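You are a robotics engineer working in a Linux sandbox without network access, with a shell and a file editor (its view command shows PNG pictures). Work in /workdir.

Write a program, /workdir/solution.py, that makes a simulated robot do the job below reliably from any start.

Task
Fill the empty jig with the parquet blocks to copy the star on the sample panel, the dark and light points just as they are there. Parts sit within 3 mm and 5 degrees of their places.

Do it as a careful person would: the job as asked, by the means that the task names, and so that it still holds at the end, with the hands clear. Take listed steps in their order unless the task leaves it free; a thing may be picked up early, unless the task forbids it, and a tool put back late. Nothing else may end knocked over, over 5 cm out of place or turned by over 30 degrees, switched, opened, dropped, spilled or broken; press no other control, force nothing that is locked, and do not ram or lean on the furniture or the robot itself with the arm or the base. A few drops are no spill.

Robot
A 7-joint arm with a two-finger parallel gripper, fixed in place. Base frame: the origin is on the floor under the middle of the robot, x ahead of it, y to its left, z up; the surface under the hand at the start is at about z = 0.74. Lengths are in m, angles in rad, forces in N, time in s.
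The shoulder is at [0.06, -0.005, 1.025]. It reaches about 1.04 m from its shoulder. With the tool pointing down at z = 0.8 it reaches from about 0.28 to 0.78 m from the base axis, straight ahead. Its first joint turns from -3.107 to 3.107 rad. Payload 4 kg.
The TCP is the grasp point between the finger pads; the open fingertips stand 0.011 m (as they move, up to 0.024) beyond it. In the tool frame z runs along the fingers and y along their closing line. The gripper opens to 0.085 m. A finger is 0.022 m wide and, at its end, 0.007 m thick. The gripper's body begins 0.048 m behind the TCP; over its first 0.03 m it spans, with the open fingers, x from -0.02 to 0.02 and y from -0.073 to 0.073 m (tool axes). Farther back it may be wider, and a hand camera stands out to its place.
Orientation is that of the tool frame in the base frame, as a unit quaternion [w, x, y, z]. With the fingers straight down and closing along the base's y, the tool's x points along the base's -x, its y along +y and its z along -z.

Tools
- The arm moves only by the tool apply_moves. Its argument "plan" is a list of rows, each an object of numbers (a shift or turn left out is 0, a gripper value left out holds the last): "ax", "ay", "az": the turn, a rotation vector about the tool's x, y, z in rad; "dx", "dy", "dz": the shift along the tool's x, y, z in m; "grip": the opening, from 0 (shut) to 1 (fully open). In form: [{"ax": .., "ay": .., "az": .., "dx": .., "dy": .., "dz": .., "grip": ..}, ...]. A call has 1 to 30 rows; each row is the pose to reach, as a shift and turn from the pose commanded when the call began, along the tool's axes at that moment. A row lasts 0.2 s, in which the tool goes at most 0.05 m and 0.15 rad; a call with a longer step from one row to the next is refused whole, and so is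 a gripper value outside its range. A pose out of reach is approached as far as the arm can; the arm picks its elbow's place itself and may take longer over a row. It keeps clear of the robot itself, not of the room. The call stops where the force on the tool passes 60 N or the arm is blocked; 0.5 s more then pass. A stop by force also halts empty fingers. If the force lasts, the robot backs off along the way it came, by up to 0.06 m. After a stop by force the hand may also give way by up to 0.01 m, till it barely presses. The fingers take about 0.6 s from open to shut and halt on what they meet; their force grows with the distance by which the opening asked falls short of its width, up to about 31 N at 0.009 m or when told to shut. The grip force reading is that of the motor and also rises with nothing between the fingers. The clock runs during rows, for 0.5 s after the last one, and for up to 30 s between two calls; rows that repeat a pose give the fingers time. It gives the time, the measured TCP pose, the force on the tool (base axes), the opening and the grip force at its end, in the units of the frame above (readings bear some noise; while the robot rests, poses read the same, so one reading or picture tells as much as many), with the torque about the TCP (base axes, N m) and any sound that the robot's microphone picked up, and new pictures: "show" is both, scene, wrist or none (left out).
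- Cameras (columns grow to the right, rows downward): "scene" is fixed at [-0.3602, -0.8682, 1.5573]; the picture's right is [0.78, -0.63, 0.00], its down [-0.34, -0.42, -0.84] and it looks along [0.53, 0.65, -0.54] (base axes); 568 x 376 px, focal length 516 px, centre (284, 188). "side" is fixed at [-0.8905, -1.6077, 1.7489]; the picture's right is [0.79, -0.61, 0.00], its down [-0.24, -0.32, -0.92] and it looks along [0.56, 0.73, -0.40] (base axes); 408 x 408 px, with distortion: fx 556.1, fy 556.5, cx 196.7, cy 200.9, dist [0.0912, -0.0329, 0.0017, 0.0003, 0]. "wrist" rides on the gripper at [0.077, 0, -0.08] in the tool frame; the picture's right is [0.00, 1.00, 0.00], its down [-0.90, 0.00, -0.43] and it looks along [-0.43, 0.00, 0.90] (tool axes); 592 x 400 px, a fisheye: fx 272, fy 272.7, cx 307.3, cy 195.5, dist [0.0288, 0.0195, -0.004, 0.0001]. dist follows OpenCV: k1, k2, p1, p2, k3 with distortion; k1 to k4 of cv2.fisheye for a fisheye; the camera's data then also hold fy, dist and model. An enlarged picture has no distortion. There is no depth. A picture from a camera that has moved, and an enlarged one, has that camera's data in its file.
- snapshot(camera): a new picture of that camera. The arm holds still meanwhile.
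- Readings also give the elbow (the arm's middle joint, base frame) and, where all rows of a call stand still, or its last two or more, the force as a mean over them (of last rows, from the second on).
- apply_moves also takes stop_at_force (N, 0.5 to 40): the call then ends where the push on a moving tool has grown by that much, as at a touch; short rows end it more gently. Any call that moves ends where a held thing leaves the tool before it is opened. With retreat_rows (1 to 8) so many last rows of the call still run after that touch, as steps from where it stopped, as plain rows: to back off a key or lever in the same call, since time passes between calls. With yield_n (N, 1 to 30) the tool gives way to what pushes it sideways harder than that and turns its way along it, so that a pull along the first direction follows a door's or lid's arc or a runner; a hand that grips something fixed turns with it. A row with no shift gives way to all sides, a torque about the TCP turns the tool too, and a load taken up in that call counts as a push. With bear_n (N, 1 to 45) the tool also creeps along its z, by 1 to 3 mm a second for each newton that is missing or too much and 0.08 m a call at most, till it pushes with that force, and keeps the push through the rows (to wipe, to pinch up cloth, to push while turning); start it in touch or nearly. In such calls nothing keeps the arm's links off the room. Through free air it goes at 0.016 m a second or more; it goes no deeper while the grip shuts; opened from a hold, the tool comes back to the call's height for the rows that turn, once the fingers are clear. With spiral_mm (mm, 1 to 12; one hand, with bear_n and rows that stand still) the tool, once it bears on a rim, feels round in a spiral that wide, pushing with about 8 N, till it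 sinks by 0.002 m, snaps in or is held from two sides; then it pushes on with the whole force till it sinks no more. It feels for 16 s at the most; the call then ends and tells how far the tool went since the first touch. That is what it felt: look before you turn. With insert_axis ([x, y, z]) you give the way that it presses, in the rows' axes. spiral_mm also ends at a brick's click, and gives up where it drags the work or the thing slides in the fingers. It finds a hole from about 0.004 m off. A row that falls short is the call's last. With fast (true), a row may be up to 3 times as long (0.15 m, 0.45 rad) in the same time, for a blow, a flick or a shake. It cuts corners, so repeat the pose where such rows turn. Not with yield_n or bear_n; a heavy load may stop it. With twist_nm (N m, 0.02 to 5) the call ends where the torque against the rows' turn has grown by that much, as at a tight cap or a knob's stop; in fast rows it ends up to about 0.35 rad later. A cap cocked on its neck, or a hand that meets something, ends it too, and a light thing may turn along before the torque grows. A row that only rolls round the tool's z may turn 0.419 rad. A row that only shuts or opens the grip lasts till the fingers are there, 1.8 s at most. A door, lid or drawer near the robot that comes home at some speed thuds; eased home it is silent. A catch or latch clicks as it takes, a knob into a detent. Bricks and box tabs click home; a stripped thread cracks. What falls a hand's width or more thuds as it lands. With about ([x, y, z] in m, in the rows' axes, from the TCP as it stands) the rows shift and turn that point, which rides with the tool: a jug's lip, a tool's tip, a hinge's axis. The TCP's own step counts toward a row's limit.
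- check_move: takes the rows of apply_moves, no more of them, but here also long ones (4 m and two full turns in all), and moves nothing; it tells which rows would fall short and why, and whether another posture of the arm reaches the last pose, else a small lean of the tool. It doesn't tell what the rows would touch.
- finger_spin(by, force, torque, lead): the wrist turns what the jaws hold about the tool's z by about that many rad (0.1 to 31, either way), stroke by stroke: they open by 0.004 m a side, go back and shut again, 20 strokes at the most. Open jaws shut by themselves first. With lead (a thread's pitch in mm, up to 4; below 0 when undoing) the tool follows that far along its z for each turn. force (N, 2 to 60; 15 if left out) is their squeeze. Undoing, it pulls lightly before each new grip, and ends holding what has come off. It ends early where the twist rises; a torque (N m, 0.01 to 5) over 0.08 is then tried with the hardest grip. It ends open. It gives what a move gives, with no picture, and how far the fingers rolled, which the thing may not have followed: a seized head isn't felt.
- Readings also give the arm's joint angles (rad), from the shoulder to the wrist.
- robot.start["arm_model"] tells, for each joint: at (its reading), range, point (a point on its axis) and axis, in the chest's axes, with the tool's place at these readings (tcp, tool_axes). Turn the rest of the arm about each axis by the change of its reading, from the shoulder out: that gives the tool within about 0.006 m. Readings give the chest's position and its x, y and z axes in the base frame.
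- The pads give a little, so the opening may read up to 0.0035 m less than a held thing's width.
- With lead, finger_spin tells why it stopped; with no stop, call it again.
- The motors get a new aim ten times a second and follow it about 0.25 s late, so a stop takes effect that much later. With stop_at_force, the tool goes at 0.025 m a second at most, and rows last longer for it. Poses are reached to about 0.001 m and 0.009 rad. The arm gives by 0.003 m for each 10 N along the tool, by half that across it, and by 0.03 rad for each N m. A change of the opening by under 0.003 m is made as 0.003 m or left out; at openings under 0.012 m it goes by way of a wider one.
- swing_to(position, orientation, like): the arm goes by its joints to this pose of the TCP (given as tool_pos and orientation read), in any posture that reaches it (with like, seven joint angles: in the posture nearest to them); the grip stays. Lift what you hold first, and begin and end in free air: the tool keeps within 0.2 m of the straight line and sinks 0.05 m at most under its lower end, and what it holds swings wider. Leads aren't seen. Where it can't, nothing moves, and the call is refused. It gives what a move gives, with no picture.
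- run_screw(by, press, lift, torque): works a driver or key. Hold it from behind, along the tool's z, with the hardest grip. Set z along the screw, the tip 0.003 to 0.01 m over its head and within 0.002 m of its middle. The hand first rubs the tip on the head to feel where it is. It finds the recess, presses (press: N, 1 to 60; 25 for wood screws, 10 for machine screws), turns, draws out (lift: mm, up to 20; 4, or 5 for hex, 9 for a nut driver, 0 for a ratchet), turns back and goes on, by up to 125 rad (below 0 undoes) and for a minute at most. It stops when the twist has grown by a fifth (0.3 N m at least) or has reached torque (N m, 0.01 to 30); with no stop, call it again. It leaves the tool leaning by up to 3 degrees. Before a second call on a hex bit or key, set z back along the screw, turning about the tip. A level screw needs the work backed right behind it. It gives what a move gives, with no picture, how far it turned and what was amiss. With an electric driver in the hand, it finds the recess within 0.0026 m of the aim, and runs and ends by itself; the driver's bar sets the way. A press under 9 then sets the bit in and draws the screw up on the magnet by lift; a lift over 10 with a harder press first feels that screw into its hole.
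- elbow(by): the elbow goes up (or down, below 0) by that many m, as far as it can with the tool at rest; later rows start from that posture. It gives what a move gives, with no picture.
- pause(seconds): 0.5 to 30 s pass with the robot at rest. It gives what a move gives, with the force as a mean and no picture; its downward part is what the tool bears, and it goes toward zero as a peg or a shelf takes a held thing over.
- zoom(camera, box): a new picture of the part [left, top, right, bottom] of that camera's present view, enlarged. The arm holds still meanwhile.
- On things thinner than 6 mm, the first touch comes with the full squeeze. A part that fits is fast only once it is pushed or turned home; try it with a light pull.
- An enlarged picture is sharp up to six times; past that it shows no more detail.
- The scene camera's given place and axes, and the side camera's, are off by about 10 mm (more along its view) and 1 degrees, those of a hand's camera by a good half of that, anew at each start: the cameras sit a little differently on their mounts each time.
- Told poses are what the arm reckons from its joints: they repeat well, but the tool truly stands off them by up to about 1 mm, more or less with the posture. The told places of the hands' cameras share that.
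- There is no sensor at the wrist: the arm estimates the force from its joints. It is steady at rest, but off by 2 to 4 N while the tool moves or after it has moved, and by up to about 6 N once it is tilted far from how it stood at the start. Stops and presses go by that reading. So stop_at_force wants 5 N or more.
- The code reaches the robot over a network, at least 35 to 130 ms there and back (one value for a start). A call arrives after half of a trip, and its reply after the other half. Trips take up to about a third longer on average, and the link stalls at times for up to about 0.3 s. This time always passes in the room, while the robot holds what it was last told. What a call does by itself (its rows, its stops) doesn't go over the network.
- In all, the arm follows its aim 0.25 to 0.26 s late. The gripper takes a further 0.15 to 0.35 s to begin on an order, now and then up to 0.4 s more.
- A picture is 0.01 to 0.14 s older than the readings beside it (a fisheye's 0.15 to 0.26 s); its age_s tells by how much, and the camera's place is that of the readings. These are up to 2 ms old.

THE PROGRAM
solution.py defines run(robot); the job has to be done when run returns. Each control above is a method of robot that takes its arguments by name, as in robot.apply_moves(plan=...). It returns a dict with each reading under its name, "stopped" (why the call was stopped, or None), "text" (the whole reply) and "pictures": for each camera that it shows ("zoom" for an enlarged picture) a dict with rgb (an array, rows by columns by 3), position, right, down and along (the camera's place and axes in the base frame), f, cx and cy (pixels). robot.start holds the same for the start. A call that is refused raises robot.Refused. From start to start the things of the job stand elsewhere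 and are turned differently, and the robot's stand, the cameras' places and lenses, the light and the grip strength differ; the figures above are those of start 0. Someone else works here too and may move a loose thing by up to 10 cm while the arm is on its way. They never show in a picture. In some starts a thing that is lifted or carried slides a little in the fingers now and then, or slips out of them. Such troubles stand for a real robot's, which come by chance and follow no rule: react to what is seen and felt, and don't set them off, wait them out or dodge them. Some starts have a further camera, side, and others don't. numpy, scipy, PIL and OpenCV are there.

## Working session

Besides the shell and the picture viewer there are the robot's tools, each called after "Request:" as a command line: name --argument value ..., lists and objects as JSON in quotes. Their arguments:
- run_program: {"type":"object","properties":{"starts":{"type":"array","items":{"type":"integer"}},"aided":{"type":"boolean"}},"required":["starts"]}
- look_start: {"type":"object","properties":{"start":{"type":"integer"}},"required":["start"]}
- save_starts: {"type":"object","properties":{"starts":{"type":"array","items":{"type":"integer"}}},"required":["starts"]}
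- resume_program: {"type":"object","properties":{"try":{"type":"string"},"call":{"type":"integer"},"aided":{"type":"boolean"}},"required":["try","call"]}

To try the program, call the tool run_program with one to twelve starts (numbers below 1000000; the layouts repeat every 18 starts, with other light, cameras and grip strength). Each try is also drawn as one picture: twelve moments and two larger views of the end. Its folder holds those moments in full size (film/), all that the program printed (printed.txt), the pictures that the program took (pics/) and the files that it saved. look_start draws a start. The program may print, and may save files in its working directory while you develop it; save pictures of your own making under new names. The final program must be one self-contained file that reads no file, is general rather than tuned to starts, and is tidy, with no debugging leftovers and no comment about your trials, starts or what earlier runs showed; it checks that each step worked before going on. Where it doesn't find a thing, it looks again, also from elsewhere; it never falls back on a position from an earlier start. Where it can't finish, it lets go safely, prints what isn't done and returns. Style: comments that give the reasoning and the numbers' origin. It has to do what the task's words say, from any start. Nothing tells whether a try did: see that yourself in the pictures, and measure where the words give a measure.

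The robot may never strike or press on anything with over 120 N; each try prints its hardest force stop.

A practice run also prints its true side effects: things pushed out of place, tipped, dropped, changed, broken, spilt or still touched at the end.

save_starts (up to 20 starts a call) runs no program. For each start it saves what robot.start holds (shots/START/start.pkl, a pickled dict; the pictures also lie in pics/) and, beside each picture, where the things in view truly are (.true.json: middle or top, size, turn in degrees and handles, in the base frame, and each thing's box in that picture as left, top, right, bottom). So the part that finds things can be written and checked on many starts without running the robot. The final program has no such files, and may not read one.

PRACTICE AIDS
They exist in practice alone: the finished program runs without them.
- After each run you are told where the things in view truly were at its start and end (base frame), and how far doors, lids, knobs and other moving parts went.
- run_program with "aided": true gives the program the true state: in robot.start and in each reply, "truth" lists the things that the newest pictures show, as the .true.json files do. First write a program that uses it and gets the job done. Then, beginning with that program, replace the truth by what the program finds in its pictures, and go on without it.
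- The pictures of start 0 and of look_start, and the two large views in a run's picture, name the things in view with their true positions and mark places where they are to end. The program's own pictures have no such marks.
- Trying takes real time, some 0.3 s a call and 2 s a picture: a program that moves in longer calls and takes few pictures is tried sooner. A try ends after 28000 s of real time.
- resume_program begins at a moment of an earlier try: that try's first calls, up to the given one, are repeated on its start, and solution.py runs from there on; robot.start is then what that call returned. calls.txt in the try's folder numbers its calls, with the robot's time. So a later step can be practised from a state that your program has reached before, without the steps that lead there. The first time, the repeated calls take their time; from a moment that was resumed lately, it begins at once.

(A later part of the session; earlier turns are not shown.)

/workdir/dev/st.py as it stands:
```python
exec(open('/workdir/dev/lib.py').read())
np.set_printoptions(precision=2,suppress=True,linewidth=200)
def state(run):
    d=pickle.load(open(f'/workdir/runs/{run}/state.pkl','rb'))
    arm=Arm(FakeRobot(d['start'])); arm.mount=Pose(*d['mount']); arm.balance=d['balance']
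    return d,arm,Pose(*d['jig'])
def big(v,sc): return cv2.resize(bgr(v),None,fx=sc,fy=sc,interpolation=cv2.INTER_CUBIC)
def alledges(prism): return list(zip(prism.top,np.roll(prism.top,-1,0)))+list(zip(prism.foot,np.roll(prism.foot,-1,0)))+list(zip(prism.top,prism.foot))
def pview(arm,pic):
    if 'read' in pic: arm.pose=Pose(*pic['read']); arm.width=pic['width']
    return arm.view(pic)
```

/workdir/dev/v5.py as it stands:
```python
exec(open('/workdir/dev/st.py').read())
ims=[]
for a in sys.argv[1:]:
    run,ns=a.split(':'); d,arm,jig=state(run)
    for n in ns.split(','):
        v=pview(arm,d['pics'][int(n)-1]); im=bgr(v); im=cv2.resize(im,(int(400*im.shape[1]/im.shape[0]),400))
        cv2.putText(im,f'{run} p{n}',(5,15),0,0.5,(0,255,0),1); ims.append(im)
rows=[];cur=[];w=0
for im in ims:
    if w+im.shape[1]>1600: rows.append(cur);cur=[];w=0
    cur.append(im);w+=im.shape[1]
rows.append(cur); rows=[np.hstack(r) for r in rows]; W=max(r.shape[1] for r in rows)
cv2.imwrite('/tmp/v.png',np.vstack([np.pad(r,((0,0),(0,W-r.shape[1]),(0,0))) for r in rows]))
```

```bash
cd /workdir && cat src/50_arm.py src/10_geometry.py; python3 dev/v5.py 019_start11:136,137,141,146 2>&1 | tail -2
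```

```text
# ---------------------------------------------------------------- the arm

class Arm:
    """Moves the tool between stances and takes the hand camera's pictures."""

    def __init__(self, robot):
        self.robot = robot
        start = robot.start
        model = start["arm_model"]
        shoulder, elbow, wrist = (np.array(model["point"][i]) for i in (1, 3, 5))
        self.shoulder = np.array(start["chest position"]) + np.r_[model["point"][0][:2], shoulder[2]]
        self.upper, self.fore = np.linalg.norm(elbow - shoulder), np.linalg.norm(wrist - elbow)
        self.hand = np.linalg.norm(model["tcp"] - wrist)
        self.read(start)
        self.aim = self.pose  # the pose last commanded, from which rows count
        self.lately = self.pose  # where the tool was one row before it came to rest
        self.mount = Pose()  # the hand camera's true pose in its told one
        self.balance = np.ones(3)  # gains that take out its colour cast
        self.lens = View(start["pictures"]["wrist"])
        self.camera = self.pose.inverse() @ self.lens.told

    def read(self, reply):
        w, x, y, z = reply["orientation"]
        self.pose = Pose(reply["tool_pos"], Rotation.from_quat([x, y, z, w]).as_matrix())
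        self.width, self.joints = reply["width"], reply["joint angles"]
        self.elbow, self.force = np.array(reply["elbow"]), np.array(reply["force"])
        self.stopped = reply["stopped"]

    def call(self, control, **arguments):
        try:
            return getattr(self.robot, control)(**arguments)
        except self.robot.Refused as refusal:
            raise Trouble(f"{control} was refused: {refusal}") from refusal

    def bearing(self, point):
        return np.arctan2(point[1] - self.shoulder[1], point[0] - self.shoulder[0])

    def stance_for(self, pose):
        """The stance of a tool pose, with the last joint within half a turn of its middle."""
        return stance_of(pose, self.bearing(pose.p - self.hand * pose.R[:, 2]))

    @property
    def stance(self):
        wrist = self.pose.p - self.hand * self.pose.R[:, 2]
        return stance_of(self.aim, self.bearing(wrist) + self.joints[6])

    def posture(self, stances):
        """Elbow, wrist and whether the joints allow it, for each stance, with the elbow on top."""
        stances, axes = np.atleast_2d(stances), stance_axes(stances)
        fingers = axes[:, :, 2]
        wrist = stances[:, :3] - self.hand * fingers
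        span = np.linalg.norm(wrist - self.shoulder, axis=1, keepdims=True)
        out = (wrist - self.shoulder) / span
        across = np.cross(UP, out)
        across /= np.linalg.norm(across, axis=1, keepdims=True)
        cosine = ((self.upper ** 2 + span ** 2 - self.fore ** 2) / (2 * self.upper * span)).clip(-1, 1)
        elbow = self.shoulder + self.upper * (cosine * out + np.sqrt(1 - cosine ** 2) * np.cross(out, across))
        forearm = (wrist - elbow) / self.fore
        bend = np.arctan2((np.cross(forearm, fingers) * across).sum(1), (forearm * fingers).sum(1))
        roll = np.arctan2((forearm * axes[:, :, 1]).sum(1), (forearm * axes[:, :, 0]).sum(1))
        # The joints' ranges less a reserve; a straight wrist is singular and is kept off too.
        allowed = ((span[:, 0] > 0.262) & (span[:, 0] < self.upper + self.fore - 0.02)
                   & (bend > 0.15) & (bend < 1.9) & (np.abs(roll) < 2.85))
        return elbow, wrist, allowed

    def send(self, poses, width=None, **options):
        """One call, a row for each pose. True if it was not stopped."""
        rows = [dict(zip(("dx", "dy", "dz", "ax", "ay", "az"), map(float, self.aim.step_to(pose)))) for pose in poses]
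        if width is not None:
            for row in rows:
                row["grip"] = float(np.clip(width / FULL_OPEN, 0, 1))
        self.read(self.call("apply_moves", plan=rows, **options))
        reached = np.argmin([np.linalg.norm(pose.p - self.pose.p) for pose in poses])
        self.lately = poses[reached - 1] if reached else self.aim
        # The commanded pose is not told, so it is reckoned; readings scatter half a millimetre
        # round it and only keep the reckoning from drifting, except after a stop.
        miss = poses[-1].step_to(self.pose)
        lost = self.stopped or np.linalg.norm(miss[:3]) > 0.002 or np.linalg.norm(miss[3:]) > 0.02
        self.aim = self.pose if lost else poses[-1].nudged(0.2 * miss)
        return not self.stopped

    def move(self, *stances, width=None, step=0.04, settle=0, **options):
        """Straight lines through the stances, resting `settle` rows at the end. True if not stopped."""
        rows, start = [], self.stance
        for number, stance in enumerate(stances):
            # The arm lags its aim by a row and would cut corners, so it rests at them.
            rows += list(between(start, stance, step, 0.14)) + [stance] * (number < len(stances) - 1)
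            start = stance
        rows += [start] * settle
        while rows:
            count = min(len(rows), 21)  # 21 rows turn less than half a turn
            if not self.send([pose_of(row) for row in rows[:count]], width, **options):
                return False
            rows = rows[count:]
        return True

    def grip(self, width):
        return self.send([self.aim], width)

    def settle(self, goal, point, tolerance, wall=np.zeros(3)):
        """Brings a point of the tool to where the goal stance has it in plan, as the readings tell.

        The joints come to rest up to half a millimetre off their aim, differently each time.
        No correction is made along `wall`, the normal of a wall that the load bears on.
        """
        for _ in range(6):
            miss = pose_of(goal)(point) - self.pose(point)
            miss -= wall * (wall @ miss)
            twist = wrap(pose_of(goal).yaw - self.pose.yaw)
            if np.linalg.norm(miss * (1, 1, 0.3)) < tolerance and abs(twist) < 0.006:
                break
            if not self.move(self.stance + np.r_[0.7 * miss, 0.7 * twist, 0, 0]):
                return False
            tolerance *= 1.1
        return True

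    def tidy_posture(self):
        """Puts the elbow on top, where `posture` expects it; it wanders as the hand turns."""
        stance = self.stance
        bearing = self.bearing(self.pose.p)
        if abs(self.joints[0] - bearing) > np.pi / 2 and self.joints[1] < 0 or abs(self.joints[4]) > 2.0:
            roll = float(np.clip(stance[3] - bearing, -2.2, 2.2))
            pose = pose_of(np.r_[stance[:2], max(stance[2], 1.05), bearing + roll, 0, 0])
            x, y, z, w = Rotation.from_matrix(pose.R).as_quat()
            self.read(self.call("swing_to", position=pose.p.tolist(), orientation=[w, x, y, z],
                                like=[float(bearing), 0.4, 0.0, 1.5, 0.0, 1.3, roll]))
            self.aim = self.pose
        elif np.linalg.norm(self.elbow - self.posture(stance)[0][0]) > 0.09:
            self.read(self.call("elbow", by=0.3))
            self.aim = self.pose

    def view(self, picture):
        """A hand picture taken at rest. Its told place differs from the tool's readings by up
        to a millimetre; moves go by the readings, so the picture is made to go by them too."""
        view = View(picture)
        view.tool = Pose(self.pose.p, view.told.R @ self.camera.R.T)
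        view.told = view.tool @ self.camera
        view.pose = view.told @ self.mount
        view.hand = [(box, view.tool) for box in hand_screens(self.width)]
        view.rgb *= self.balance
        return view

    def look(self, points=None):
        """The hand camera's whole picture, or an enlarged one round the points."""
        if points is None:
            return self.view(self.call("snapshot", camera="wrist")["pictures"]["wrist"])
        self.lens.pose = self.pose @ self.camera @ self.mount
        pixels = self.lens.project(points)
        # In less than a field of 90 mm, the blocks' rounded edges would only look blurred.
        least = max(50, 0.045 / self.lens.pixel_size(points.mean(0)))
        middle, half = (pixels.max(0) + pixels.min(0)) / 2, np.maximum(np.ptp(pixels, axis=0) / 2 + 8, least)
        low = np.clip(middle - half, (90, 0), self.lens.size - (150, 100))
        high = np.clip(middle + half, low + 60, self.lens.size - (80, 0))
        box = [int(v) for v in (*low, *high)]
        return self.view(self.call("zoom", camera="wrist", box=box)["pictures"]["zoom"])

    def viewpoints(self, target, distance, yaw):
        """Stances that show the target from that far, upright ones near the yaw first."""
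        bearing = self.bearing(target)
        turns = wrap(yaw - bearing + np.arange(16) * np.pi / 8)
        outward = np.cross(-UP, heading(bearing))[:2]
        stances = np.array([np.r_[0, 0, 0, bearing + angle, lean * outward]
                            for lean in np.arange(0, 0.9, 0.12) for angle in turns])
        # 0.2 rad inward of the fingers' direction is midway between them and the picture's top.
        offset = self.camera.p + distance * np.array([-np.sin(0.2), 0, np.cos(0.2)])
        stances[:, :3] = target - stance_axes(stances) @ offset
        cost = np.abs(wrap(stances[:, 3] - yaw)) + 2 * np.linalg.norm(stances[:, 4:], axis=1)
        return stances[np.argsort(cost)]


# ---------------------------------------------------------------- geometry

UP = np.array([0.0, 0.0, 1.0])


def turn(vector):
    """Rotation matrix of a rotation vector."""
    return Rotation.from_rotvec(vector).as_matrix()


def turn_vector(matrix):
    return Rotation.from_matrix(matrix).as_rotvec()


def wrap(angle, period=2 * np.pi):
    return (angle + period / 2) % period - period / 2


def heading(angle):
    return np.array([np.cos(angle), np.sin(angle), 0.0])


def levelled(axes, side, tilt):
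    """The axes turned the shortest way, till their z (or -z, by the side) has that tilt."""
    normal = side * axes[:, 2]
    angle = np.arccos(np.clip(normal[2], -1, 1 - 1e-12))
    return turn(np.cross(normal, UP) * (angle - tilt) / np.sin(angle)) @ axes


class Pose:
    """A place p and axes R (columns). pose @ pose chains, pose(points) maps points."""

    def __init__(self, p=(0, 0, 0), R=None):
        self.p = np.array(p, float)
        self.R = np.eye(3) if R is None else np.array(R, float)

    @staticmethod
    def flat(x, y, z, yaw):
        return Pose((x, y, z), turn(UP * yaw))

    def __matmul__(self, other):
        return Pose(self.p + self.R @ other.p, self.R @ other.R)

    def __call__(self, points):
        return np.asarray(points) @ self.R.T + self.p

    def inverse(self):
        return Pose(-self.R.T @ self.p, self.R.T)

    def shifted(self, by):
        return Pose(self.p + by, self.R)

    def at_height(self, z):
        return Pose((self.p[0], self.p[1], z), self.R)

    def nudged(self, step):
        """Shifted and turned by six numbers along and about its own axes."""
        return self @ Pose(step[:3], turn(step[3:]))

    def step_to(self, other):
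        """The six numbers that nudge this pose into the other."""
        relative = self.inverse() @ other
        return np.r_[relative.p, turn_vector(relative.R)]

    @property
    def yaw(self):
        return np.arctan2(self.R[1, 0], self.R[0, 0])

    @property
    def tilt(self):
        """Angle of the z axis from the vertical, whether it points up or down."""
        return np.arccos(min(1.0, abs(self.R[2, 2])))


# A stance is a tool pose as six numbers: x, y, z, the yaw of the camera's side, and the lean
# of the fingers from straight down as a rotation vector's x and y. The yaw is not wrapped, so
# a straight line between two stances never winds the last joint past its end.
FINGERS_DOWN = np.diag([1.0, -1.0, -1.0])


def stance_axes(stances):
    stances = np.atleast_2d(stances)
    lean = np.c_[stances[:, 4:], np.zeros(len(stances))]
    return turn(lean) @ turn(np.outer(stances[:, 3], UP)) @ FINGERS_DOWN


def pose_of(stance):
    return Pose(stance[:3], stance_axes(stance)[0])


def stance_of(pose, yaw_near):
    axis = np.cross(-UP, pose.R[:, 2])
    lean = axis / np.sinc(pose.tilt / np.pi)
    yaw = Pose(R=turn(-lean) @ pose.R).yaw
    return np.r_[pose.p, yaw_near + wrap(yaw - yaw_near), lean[:2]]


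def raised(stance, by):
    return stance + np.r_[0, 0, by, 0, 0, 0]


def at_height(stance, z):
    return raised(stance, z - stance[2])


def between(start, end, shift, angle):
    """Stances from just after start to end, at most `shift` and `angle` apart."""
    way = end - start
    count = int(np.ceil(max(np.linalg.norm(way[:3]) / shift, np.linalg.norm(way[3:]) / angle, 1e-6)))
    return start + np.outer(np.arange(1, count + 1) / count, way)


def rectangle(x0, x1, y0, y1):
    return np.array([[x0, y0], [x1, y0], [x1, y1], [x0, y1]], float)


class Prism:
    """A convex outline (anticlockwise) drawn out along z from low to high."""

    def __init__(self, outline, low, high):
        self.outline, self.low, self.high = np.array(outline, float), low, high
        count = len(self.outline)
        sides = np.roll(self.outline, -1, 0) - self.outline
        outward = np.c_[sides[:, 1], -sides[:, 0]] / np.linalg.norm(sides, axis=1)[:, None]
        # Faces: the sides, then the top, then the underside.
        self.normals = np.vstack([np.c_[outward, np.zeros(count)], UP, -UP])
        self.offsets = np.r_[(outward * self.outline).sum(1), high, -low]
        self.top = np.c_[self.outline, np.full(count, high)]
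        self.foot = np.c_[self.outline, np.full(count, low)]
        self.corners = np.vstack([self.top, self.foot])
        # Each edge as its two corners and the two faces that meet in it, rounded corners aside.
        self.walls = np.flatnonzero(np.linalg.norm(sides, axis=1) > 0.01)
        self.edges = np.array([(k + end * count, (k + 1) % count + end * count, k, count + end)
                               for k in self.walls for end in (0, 1)]
                              + [(k, k + count, k, before) for k, before in zip(self.walls, np.roll(self.walls, 1))])

    def distance(self, points):
        """How far points lie outside (never overstated; below 0 inside)."""
        gaps = points @ self.normals.T - self.offsets
        side, end = gaps[..., :-2].max(-1), gaps[..., -2:].max(-1)
        return np.hypot(np.maximum(side, 0), np.maximum(end, 0)) + np.minimum(np.maximum(side, end), 0)

    def hides(self, eye, points, margin=0.0):
        """Which points cannot be seen from the eye, were the prism larger by the margin."""
        room = self.offsets + margin - self.normals @ eye
        rate = (points - eye) @ self.normals.T
        rate = np.where(np.abs(rate) < 1e-12, 1e-12, rate)
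        share = room / rate
        enter = np.where(rate < 0, share, 0).max(-1)
        leave = np.where(rate > 0, share, 1).min(-1)
        return enter < np.minimum(leave, 1)

    def edges_seen(self, eye, pixel):
        """The level edges on view from an eye above, as pairs of end points."""
        ends = self.corners[self.edges[:2 * len(self.walls):2, :2]]
        return [edge for a, b in ends for edge in wall_edges(a, b, self.high - self.low, eye, pixel)]

    def edges_facing(self, eye, pixel):
        """All the edges on view from an eye anywhere."""
        facing = self.normals @ eye > self.offsets
        return list(self.corners[self.edges[facing[self.edges[:, 2:]].any(1), :2]])


def wall_edges(a, b, height, eye, pixel):
    """What shows of the top edge a-b and the foot of a wall that faces to the right of it."""
    outward = np.cross(b - a, UP) / np.linalg.norm(b - a)
    sight = eye - (a + b) / 2
    apparent = height * (outward @ sight) / np.linalg.norm(sight) / pixel
    if apparent < 0.3:
        return [(a, b)]
    if apparent < 2.5:  # the two edges would blur into one
        return []
    return [(a, b), (a - UP * height, b - UP * height)]


def points_along(edges, spacing, trim):
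    """Evenly spaced points on edges, with each one's direction and the number of its edge."""
    points, directions, numbers = [], [], []
    for number, (a, b) in enumerate(edges):
        length = np.linalg.norm(b - a)
        steps = np.linspace(trim, length - trim, max(2, int((length - 2 * trim) / spacing) + 1))
        points.append(a + np.outer(steps, (b - a) / length))
        directions.append(np.tile((b - a) / length, (len(steps), 1)))
        numbers.append(np.full(len(steps), number))
    return np.vstack(points), np.vstack(directions), np.concatenate(numbers)
```

View /tmp/v.png

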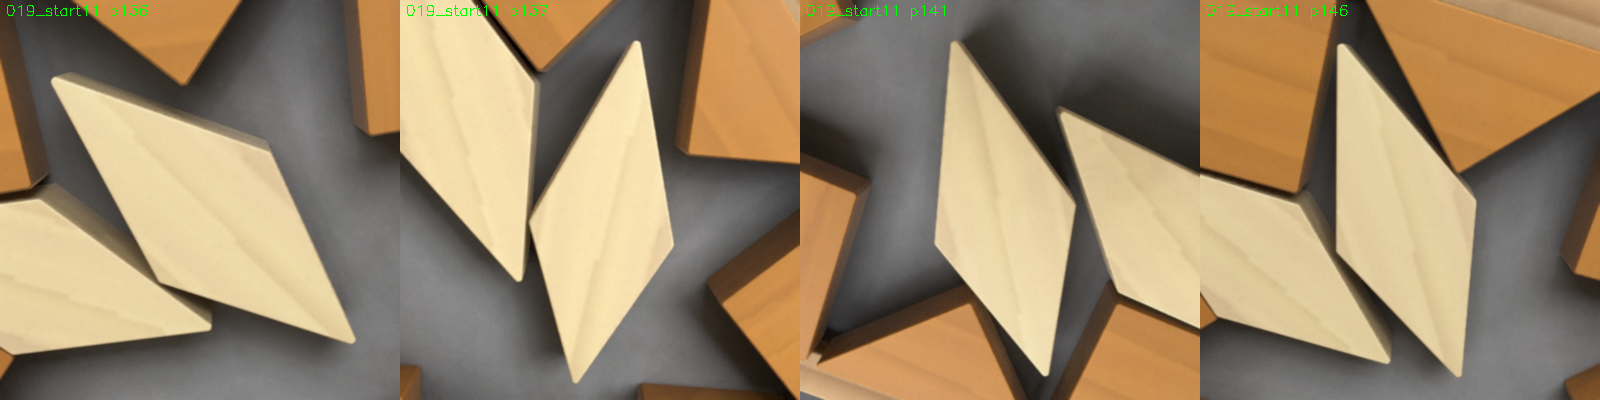

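```bash
cd /workdir && for f in runs/01[3-9]_*/trace.txt; do grep -n -B3 -A3 "grip < 2.0 " $f | grep -E "take >|grip < 2.0|take <|TROUBLE|park <" | cut -c1-150 | sed "s|^|$(basename $(dirname $f)) |" ; done | grep -v 019_start11 | head -70; cat dev/x_tumble.py dev/x_drop.py
```

```text
# ---- development: blocks let fall on edge
_rng = np.random.default_rng(); _left2 = [6]
_lay = Job.lay
def _lay2(self, slot):
    arm, room = self.arm, self.room
    if _left2[0] > 0 and self.held.kind != "square" and (_left2[0] > 3 or slot.is_point) and _rng.random() < 0.5:
        for _ in range(3000):
            xy = _rng.uniform(-0.2, 0.2, 2) if _left2[0] % 2 else _rng.uniform(-0.06, 0.06, 2)
            p = room.jig((*xy, 0)); 
            if room.inset(p) < 0.08: continue
            axes = turn(UP * _rng.uniform(0, 6.3)) @ FINGERS_DOWN @ turn(heading(_rng.uniform(0, 6.3)) * _rng.uniform(0.8, 1.3))
            st = arm.stance_for(Pose((p[0], p[1], _rng.uniform(0.82, 0.85)), axes) @ Pose(-self.held.middle))
            if room.clearance(st, 0.06, [room.cover], self.held)[0] > 0.011 and room.route(arm.stance, st, arm.width, self.held, []):
                self.go(st); _left2[0] -= 1
                _p('INJECT', self.held.kind, _mm(arm.pose @ self.held.pose, room.jig))
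                _send = arm.send([arm.aim] * 4, arm.width + 0.012); arm.send([arm.aim] * 2, self.squeeze); arm.lately = arm.pose
                self.check_hold()
                break
    return _lay(self, slot)
Job.lay = _lay2
_step = Job.step
Job.step = lambda self: self.steps < 130 and _step(self)


# ---- development: injected drops over the jig
_rng = np.random.default_rng(); _left = [4]; _plan = {}
_send = Arm.send
def _send2(self, poses, width=None, **o):
    j = _J[0]
    if j.held and width is None and _left[0] > 0 and len(poses) > 2 and not o:
        key = _plan.setdefault('n', 0)
        over = [i for i, p in enumerate(poses) if np.abs(j.room.jig.inverse()(p.p)[:2]).max() < 0.12 and (p @ j.held.pose).p[2] > LAID_Z + 0.028]
        if over and _rng.random() < (0.03 if j.held.kind not in POINTS else 0.2):
            _left[0] -= 1
            i = int(_rng.choice(over))
            _send(self, poses[:i + 1])
            _p('INJECT', j.held.kind, _mm(self.pose @ j.held.pose, j.room.jig))
            _send(self, [self.aim] * 4, self.width + 0.006)
            _send(self, [self.aim] * 2, j.squeeze)
            self.stopped = 'injected'
            return False
    return _send(self, poses, width, **o)
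Arm.send = _send2
```

```bash
cd /workdir && for f in runs/01[0-9]_*/trace.txt; do echo "$(basename $(dirname $f)): inj $(grep -c INJECT $f) slips $(grep -c 'slipped' $f) troubles $(grep -c TROUBLE $f) rake $(grep -c 'rake >' $f) adoptT $(grep -c 'adopt < True' $f) $(tail -1 $(dirname $f)/printed.txt | cut -c1-80)"; done; grep -h -B4 -A3 "slipped" runs/01[0-5]_*/trace.txt | cut -c1-170 | head -80
```

```text
012_start0: inj 0 slips 3 troubles 5 rake 0 adoptT 0 laid 16 calls 463 pics 104 secs 892
012_start1: inj 0 slips 0 troubles 0 rake 0 adoptT 0 laid 16 calls 413 pics 93 secs 820
012_start2: inj 0 slips 3 troubles 3 rake 0 adoptT 0 laid 7 calls 244 pics 67 secs 564
012_start3: inj 0 slips 9 troubles 9 rake 0 adoptT 0 laid 16 calls 468 pics 108 secs 920
013_start0: inj 0 slips 0 troubles 0 rake 0 adoptT 0 <run_path>.Trouble: a dark block slipped out of the fingers
013_start1: inj 0 slips 0 troubles 0 rake 0 adoptT 0 
013_start2: inj 0 slips 0 troubles 0 rake 0 adoptT 0 
013_start5: inj 0 slips 0 troubles 0 rake 0 adoptT 0 
014_start22: inj 0 slips 3 troubles 6 rake 0 adoptT 0 laid 16 calls 719 pics 149 secs 1360
014_start23: inj 0 slips 2 troubles 18 rake 7 adoptT 0 laid 15 calls 635 pics 129 secs 1160
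014_start24: inj 0 slips 1 troubles 1 rake 0 adoptT 0 laid 16 calls 565 pics 123 secs 1041
014_start25: inj 0 slips 0 troubles 0 rake 0 adoptT 0 laid 16 calls 576 pics 118 secs 1082
015_start22: inj 0 slips 3 troubles 3 rake 0 adoptT 0 laid 16 calls 705 pics 238 secs 1246
015_start23: inj 0 slips 0 troubles 1 rake 0 adoptT 0 laid 16 calls 566 pics 179 secs 1029
015_start27: inj 0 slips 0 troubles 0 rake 0 adoptT 0 laid 16 calls 543 pics 140 secs 981
015_start28: inj 0 slips 1 troubles 1 rake 0 adoptT 0 laid 16 calls 537 pics 160 secs 974
016_start0: inj 4 slips 7 troubles 11 rake 16 adoptT 0 laid 13 calls 983 pics 325 secs 2562
016_start1: inj 6 slips 6 troubles 7 rake 7 adoptT 0 laid 16 calls 866 pics 270 secs 1982
016_start2: inj 3 slips 4 troubles 4 rake 22 adoptT 0 laid 9 calls 849 pics 276 secs 2034
016_start3: inj 6 slips 9 troubles 9 rake 0 adoptT 0 laid 16 calls 874 pics 333 secs 1867
017_start0: inj 1 slips 2 troubles 2 rake 0 adoptT 0 laid 16 calls 563 pics 166 secs 1042
017_start2: inj 2 slips 3 troubles 5 rake 0 adoptT 0 laid 16 calls 684 pics 216 secs 1302
017_start4: inj 2 slips 4 troubles 4 rake 0 adoptT 0 laid 16 calls 717 pics 249 secs 1264
017_start6: inj 1 slips 1 troubles 1 rake 0 adoptT 0 laid 16 calls 578 pics 153 secs 1066
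018_start11: inj 2 slips 2 troubles 41 rake 0 adoptT 0 laid 5 calls 269 pics 74 secs 657
018_start12: inj 6 slips 6 troubles 6 rake 0 adoptT 0 laid 16 calls 869 pics 284 secs 1703
018_start7: inj 1 slips 1 troubles 1 rake 0 adoptT 0 laid 5 calls 2301 pics 679 secs 5395
018_start8: inj 3 slips 3 troubles 3 rake 0 adoptT 1 laid 3 calls 1989 pics 645 secs 4548
019_start11: inj 5 slips 22 troubles 34 rake 6 adoptT 0 laid 9 calls 1050 pics 308 secs 2572
019_start13: inj 6 slips 8 troubles 8 rake 0 adoptT 0 laid 16 calls 826 pics 283 secs 1311
019_start7: inj 6 slips 8 troubles 9 rake 0 adoptT 0 laid 16 calls 887 pics 287 secs 1482
019_start8: inj 6 slips 6 troubles 6 rake 0 adoptT 0 laid 16 calls 766 pics 246 secs 1182
[218|p51] settle < True miss [0.29 0.31 0.57] F[0.2 1.3 0.3]
[221|p51] take < w51.2 held [ 0.1   0.15 11.7 ] y-0.17 t0.11
[221|p51] lay > slot 2 square
[222|p51] STOPPED stopped in row 11: the held thing left the tool; the commanded pose is now the measured one at [523.7 117.3 822.4] F [-1.3, 2.9, -0.7] w 0.0392
[222|p51] insert TROUBLE a square block slipped out of the fingers
[222|p51] lay TROUBLE a square block slipped out of the fingers
[222|p51] step TROUBLE a square block slipped out of the fingers
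[223|p51] find_dropped > square@[ 60.42 108.07]
[230|p54] find_dropped < n=9 [('dark@[-16.42 182.11]', 0.762, 0.0), ('square@[ 82.12 142.01]', 0.762, 0.0), ('light@[-126.29 -226.1 ]', 0.762, 0.0), ('dark@[-156.88  -22.
[232|p55] look_again < square@[ 82.12 142.01] -> 0.2 n=9
--
[75|p21] elbow {'by': 0.3} [-0.01  0.76  0.26  1.51 -0.23  0.91 -0.22]
[77|p22] measure_jig < q0.96 [ 0.87 -0.13 -0.08  2.44  0.31 -9.19]
[78|p23] measure_held < True q0.94 [-0.83 -0.14 12.74] y-90.66 t0.45 w51.7
[79|p23] STOPPED stopped in row 2: the held thing left the tool; the commanded pose is now the measured one at [399.3  96.9 810.4] F [0.5, 1.1, 1.4] w 0.0392
[79|p23] insert TROUBLE a square block slipped out of the fingers
[79|p23] lay TROUBLE a square block slipped out of the fingers
[79|p23] step TROUBLE a square block slipped out of the fingers
[80|p23] find_dropped > square@[-63.02 -62.43]
[87|p26] find_dropped < n=13 [('dark@[-161.56 -145.41]', 0.762, 0.0), ('light@[  -5.94 -180.15]', 0.762, 0.0), ('light@[-161.55   62.29]', 0.762, 0.0), ('triangle@[  95.7
[89|p27] look_again < triangle@[  95.74 -353.49] -> 0.6 n=13
--
[86|p25] settle < True miss [-0.04 -0.47  0.87] F[-1.   0.7 -0.3]
[89|p25] take < w51.2 held [-0.32  0.23 11.3 ] y-89.89 t0.11
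[89|p25] lay > slot 2 square
[90|p25] STOPPED stopped in row 8: the held thing left the tool; the commanded pose is now the measured one at [667.7  97.9 822.8] F [-0.8, 1.3, 0.1] w 0.039
[90|p25] insert TROUBLE a square block slipped out of the fingers
[90|p25] lay TROUBLE a square block slipped out of the fingers
[90|p25] step TROUBLE a square block slipped out of the fingers
[91|p25] find_dropped > square@[ 106.1  -160.91]
[98|p28] find_dropped < n=13 [('square@[ 101.55 -151.93]', 0.762, 0.0), ('triangle@[ 191.65 -304.93]', 0.762, 0.0), ('light@[-134.6  198.4]', 0.762, 0.0), ('dark@[-130.98
[100|p29] look_again < square@[ 101.55 -151.93] -> 0.4 n=13
--
[102|p29] settle < True miss [ 0.7   0.04 -0.63] F[0.1 1.1 0.8]
[105|p29] take < w51.2 held [ 0.09  0.06 11.2 ] y-179.86 t0.32
[105|p29] lay > slot 2 square
[106|p29] STOPPED stopped in row 14: the held thing left the tool; the commanded pose is now the measured one at [607.2 137.1 822.5] F [0.0, 0.9, -0.9] w 0.039
[106|p29] insert TROUBLE a square block slipped out of the fingers
[106|p29] lay TROUBLE a square block slipped out of the fingers
[106|p29] step TROUBLE a square block slipped out of the fingers
[107|p29] find_dropped > square@[  45.68 -121.63]
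[114|p32] find_dropped < n=13 [('square@[  37.82 -143.47]', 0.762, 0.0), ('dark@[-107.81 -280.03]', 0.762, 0.0), ('triangle@[ 191.22 -304.89]', 0.762, 0.0), ('light@[-134
[115|p32] elbow {'by': 0.3} [ 0.14  0.74 -0.14  1.13  0.1   1.28  2.37]
--
[266|p62] settle < True miss [ 0.22 -0.37  0.82] F[ 0.  -0.5 -1.5]
[269|p62] take < w35.8 held [-0.63 -0.47 14.5 ] y22.60 t0.11
[269|p62] lay > slot 10 dark
[270|p62] STOPPED stopped in row 18: the held thing left the tool; the commanded pose is now the measured one at [471.4 239.2 825.4] F [-1.3, -1.2, 0.0] w 0.0243
[270|p62] insert TROUBLE a dark block slipped out of the fingers
[270|p62] lay TROUBLE a dark block slipped out of the fingers
[270|p62] step TROUBLE a dark block slipped out of the fingers
[271|p62] find_dropped > dark@[-90.39 -18.97]
[272|p62] elbow {'by': 0.3} [ 0.6   0.64  0.11  1.71 -0.09  0.8  -1.36]
[279|p65] find_dropped < n=8 [('dark@[-173.69  -33.04]', 0.762, 0.0), ('light@[-134.08  197.13]', 0.762, 0.0), ('dark@[-109.6   285.98]', 0.762, 0.0), ('dark@[-107.69 -27
--
[143|p37] look_again < triangle@[91.65 91.15] -> 0.2 n=13
[143|p37] take > triangle@[91.75 91.37] c1.61 upFalse st[ 0.54  0.32  0.77  1.21 -0.42  0.16] open78
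[144|p37] settle < True miss [0.08 0.15 0.22] F[ 2.1 -0.7  2.3]
[147|p37] STOPPED stopped in row 3: the arm was blocked (hand on something outside); the comm at [553.8 323.1 777.1] F [9.7, 3.4, 0.3] w 0.0421
[147|p37] step TROUBLE a triangle block slipped out of the fingers
[148|p37] STOPPED stopped in row 4: the held thing left the tool; the commanded pose is now t at [549.9 322.4 838.4] F [0.9, -0.7, 2.6] w 0.036
[151|p38] measure_jig < q0.98 [ 0.44 -0.17  0.06 -2.42  0.68 -0.06]
[151|p38] inspect < 0:(-0.3,-0.4,-0.1) 2:(0.9,0.5,0.0) 3:(-0.4,0.5,-0.1) 4:(-0.4,-0.6,0.1) 7:(-0.9,0.5,-0.1) minq 0.91 err 0.32
--
[420|p92] look_again < light@[15.64 43.19] z774.0 t0.0 -> 1.5 n=6
[420|p92] take > light@[16.61 44.36] z774.0 t0.0 c1.15 upFalse st[ 0.46  0.22  0.79  1.11  0.   -0.  ] open31
[422|p92] settle < True miss [ 0.33  0.06 -0.32] F[-2.2 -1.3  1.3]
[425|p92] STOPPED stopped in row 3: the held thing left the tool; the commanded pose is now t at [461.1 217.5 838.9] F [-0.6, 0.3, 1.2] w 0.0029
[425|p92] step TROUBLE a light block slipped out of the fingers
[426|p92] hunt > 0 ['light'] [15.9  44.35]
[433|p95] find_stray < 0.80 light@[16.91 44.54] z774.6 t6.7
[436|p96] measure_stray < q1.0 light@[16.2  43.92] z774.0 t0.0
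--
[476|p105] settle < True miss [ 0.51 -0.19  0.02] F[-1.1 -1.   0.5]
[479|p105] take < w36.0 held [-0.02  0.5  15.4 ] y-22.46 t0.16
[479|p105] lay > slot 11 dark
[481|p105] STOPPED stopped in row 9: the held thing left the tool; the commanded pose is now t at [480.9 155.9 824.5] F [-0.2, -0.1, 1.4] w 0.0241
[481|p105] step TROUBLE a dark block slipped out of the fingers
[482|p105] hunt > 0 ['dark'] [ 17.77 -62.99]
[490|p108] find_stray < 0.81 dark@[ 11.87 -68.5 ] z793.8 t0.9
```

```bash
cd /workdir && cat dev/x_trace.py dev/mkjob.py dev/build.sh; ls runs/019_start11 | head; sed -n 345,356p runs/019_start11/calls.txt | cut -c1-160
```

```text
# ---- development trace
import time as _time, pickle as _pickle, traceback as _tb, builtins as _b
np.set_printoptions(precision=2, suppress=True, linewidth=200)
_log = open('trace.txt', 'w'); _calls = [0]; _pics = []; _J = []
def _p(*a): print(f'[{_calls[0]}|p{len(_pics)}]', *a, file=_log, flush=True)
def _mm(pose, ref=None):
    if ref is not None: pose = ref.inverse() @ pose
    return f'{pose.p*1e3} y{np.degrees(pose.yaw):.2f} t{np.degrees(pose.tilt):.2f}'
def _world(j): return dict(loose=[(b.kind,b.pose.p,b.pose.R) for b in j.loose], laid=[(s.kind, s.laid and (s.laid.p, s.laid.R)) for s in j.slots], held=j.held and (j.held.kind,j.held.pose.p,j.held.pose.R))
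class _Robot:
    def __init__(s, r): s._r = r; s.start = r.start
    def __getattr__(s, n):
        f = getattr(s._r, n)
        if not callable(f) or n == 'Refused': return f
        def g(**k):
            rep = f(**k); _calls[0] += 1
            if n in ('snapshot', 'zoom'): _pics.append(dict(list(rep['pictures'].values())[0], read=(_J[0].arm.pose.p,_J[0].arm.pose.R), width=_J[0].arm.width, call=_calls[0], world=_world(_J[0])))
            elif n not in ('apply_moves', 'elbow'): _p(n, k, np.array(rep.get('joint angles', [])))
            if rep.get('stopped'): _p('STOPPED', rep['stopped'][:75], 'at', np.array(rep['tool_pos'])*1e3, 'F', rep['force'], 'w', rep['width'])
            if 'sound' in rep['text'].lower() or 'heard' in rep['text'].lower(): _p('SOUND', [l for l in rep['text'].split('\n') if 'sound' in l.lower() or 'heard' in l.lower()])
            return rep
        return g
def _wrap(cls, name, before=None, after=None):
    f = getattr(cls, name, None)
    if f is None: return
    def g(self, *a, **k):
        if before: _p(name, '>', before(self, *a, **k))
        try: r = f(self, *a, **k)
        except Trouble as e:
            if name == 'step': _p(name, 'TROUBLE', e)
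            raise
        if after: _p(name, '<', after(self, r, *a, **k))
        return r
    setattr(cls, name, g)
_q = [0]; _qs = []
_fe = fit_edges
def fit_edges(*a, **k):
    r = _fe(*a, **k); _q[0] = round(r[1], 2); _qs.append(_q[0]); return r
_fs = find_stray
def find_stray(views, kind, near, *a):
    b, m = _fs(views, kind, near, *a); _p('find_stray <', f'{m:.2f}', _bl(_J[0], b)); return b, m
_tt = trace_top
def trace_top(v, b):
    r = _tt(v, b); _qs.append(round(r[1], 2)); return r
def _bl(j, b): return b and f"{b.kind}@{j.room.jig.inverse()(b.pose.p)[:2]*1e3}" + ('' if b.on_bench else f' z{b.pose.p[2]*1e3:.1f} t{np.degrees(b.pose.tilt):.1f}')
def _laid(j, due): return ' '.join(f"{i}:({(s.laid.p-s.aim.p)[0]*1e3:.1f},{(s.laid.p-s.aim.p)[1]*1e3:.1f},{np.degrees(-s.twist(s.laid)):.1f})" for i, s in enumerate(j.slots) if s.laid and s in due)
_wrap(Job, 'survey', after=lambda j, r, *a: f"n={len(j.loose)} {''.join(sorted(b.kind[0] for b in j.loose))} jig {_mm(j.room.jig)} mount {Pose().step_to(j.arm.mount)*1e3} easel {_mm(j.room.easel[1]@EASEL_FRAME.inverse(), j.room.jig)} {''.join(s.kind[0] for s in j.slots[8:])} {np.array(j.room.bounds)}")
_wrap(Job, 'hunt', before=lambda j: f"{j.hunts} {j.missing()} {j.last_seen is not None and j.room.jig.inverse()(j.last_seen)[:2]*1e3}", after=lambda j, r: f"{j.missing()} n={len(j.loose)}")
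_wrap(Job, 'look_again', after=lambda j, r, b: f"{_bl(j,b)} -> {r and round(float(1e3*np.linalg.norm(b.pose.p-r.pose.p)),1)} n={len(j.loose)} {[_bl(j,x) for x in j.doubtful] or ''}")
_wrap(Job, 'measure_stray', after=lambda j, r, v, b: f"q{_q[0]} {_bl(j,r)}")
_wrap(Job,'step')
_wrap(Job,'insert',after=lambda j,r,s,a: f'{r} aim {(a.p-s.aim.p)[:2]*1e3} F{j.arm.force}')
_wrap(Job, 'take', before=lambda j, b, g: f"{_bl(j,b)} c{g.cost:.2f} up{g.upright} st{g.stance} open{g.opening*1e3:.0f}", after=lambda j, r, b, g: f"w{j.arm.width*1e3:.1f} held {_mm(j.held.pose)}")
_wrap(Job, 'park', after=lambda j, r: f'{j.loose and _bl(j, j.loose[-1])} {j.missing()}')
_wrap(Job, 'adopt', after=lambda j, r, b, w: r)
_wrap(Arm, 'grip', after=lambda a, r, w: f'{w*1e3:.1f} {a.width*1e3:.1f}')
_wrap(Job, 'measure_held', after=lambda j, r, *a: f"{r} q{_q[0]} {_mm(j.held.pose)} w{j.arm.width*1e3:.1f}")
_wrap(Job, 'measure_jig', after=lambda j, r, v: (f"q{_q[0]} {j.room.jig.step_to(r)*1e3}", _qs.clear())[0])
_wrap(Job, 'lay', before=lambda j, s: f"slot {j.slots.index(s)} {s.kind}", after=lambda j, r, s: f"{bool(s.laid)} " + (f"{(s.laid.p-s.aim.p)[:2]*1e3} {np.degrees(-s.twist(s.laid)):.2f}" if s.laid else ''))
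_wrap(Job, 'inspect', after=lambda j, r, due: f"{_laid(j, due)} minq {min(_qs, default=1)} err {max([s.error(s.laid) for s in j.slots if s.laid], default=0):.2f}" + (f" H {np.array([getattr(s,'height',0) for s in j.slots])*1e3}" if j.inspections > 1 else ''))
_wrap(Job, 'correct', before=lambda j, s: f"slot {j.slots.index(s)} err {s.error(s.laid):.2f} proud {s.proud} to {(j.best_fit(s).p-s.aim.p)[:2]*1e3}")
_wrap(Job, 'rake', before=lambda j, b: _bl(j, b))
_wrap(Job, 'drag', before=lambda j, p, s, t, d: f"{j.room.jig.inverse()(p)*1e3} by {(s@j.room.jig.R)*1e3} tw {t:.3f}")
_wrap(Arm, 'settle', after=lambda a, r, g, p, t, **k: f"{r} miss {(pose_of(g)(p)-a.pose(p))*1e3} F{a.force}")
_init = Job.__init__
def _ji(self, r): _init(self, r); _J.append(self)
Job.__init__ = _ji
_run = run
def run(robot):
    t = _time.time()
    try: _run(_Robot(robot))
    except Exception:
        _p(_tb.format_exc()); print(_tb.format_exc()[-700:])
    j = _J[0]
    _pickle.dump(dict(pics=_pics, mount=(j.arm.mount.p, j.arm.mount.R), balance=j.arm.balance, jig=j.room.jig and (j.room.jig.p, j.room.jig.R), start=robot.start,
                      slots=[(s.kind, s.laid and (s.laid.p, s.laid.R)) for s in j.slots]), open('state.pkl', 'wb'))
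    print('laid', sum(bool(s.laid) for s in j.slots), 'calls', _calls[0], 'pics', len(_pics), 'secs', round(_time.time() - t))
exec(open('/workdir/dev/st.py').read())
def mkjob(run,n):
    """The job as it stood at picture n."""
    d,arm,jig=state(run); j=Job(FakeRobot(d['start'])); j.arm=arm; j.room=room=Room(arm)
    views=[pview(arm,p) for p in d['pics'][:12] if p.get('dist') is not None]
    room.furnish(jig,find_bench(views[1:5],jig))
    easel,q=max((find_easel(v,jig.p) for v in views[1:6]),key=lambda f:f[1]); room.add_easel(easel)
    p=d['pics'][n-1]; w=p['world']; pview(arm,p); arm.aim=arm.pose
    j.slots=[Slot(k,a,b) for (k,l),(_,a),(_,b) in zip(w['laid'],PATTERN,LAYOUT)]
    for s,(k,l) in zip(j.slots,w['laid']): s.laid=l and Pose(*l)
    j.loose=[Block(k,Pose(a,b)) for k,a,b in w['loose']]
    j.held=w['held'] and Block(w['held'][0],Pose(*w['held'][1:]))
    arm.joints=list(arm.joints); arm.joints[6]=wrap(stance_of(arm.pose,0)[3]-arm.bearing(arm.pose.p))
    arm.tidy_posture=lambda:None
    return j
#!/bin/bash
# build.sh [extra files]: solution.py = the sources (+ development extras)
cd /workdir; cat src/*.py "$@" > solution.py; python3 -m py_compile solution.py
calls.txt
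film
film.png
pics
printed.txt
solution.py
state.pkl
trace.txt
345 517.9 s apply_moves
346 519.1 s apply_moves
347 520.9 s apply_moves
348 522.3 s apply_moves
349 522.4 s zoom
350 522.6 s zoom
351 524.8 s apply_moves
352 524.9 s snapshot
353 527.2 s apply_moves
354 529.0 s apply_moves
355 530.2 s apply_moves
356 531.2 s apply_moves
```

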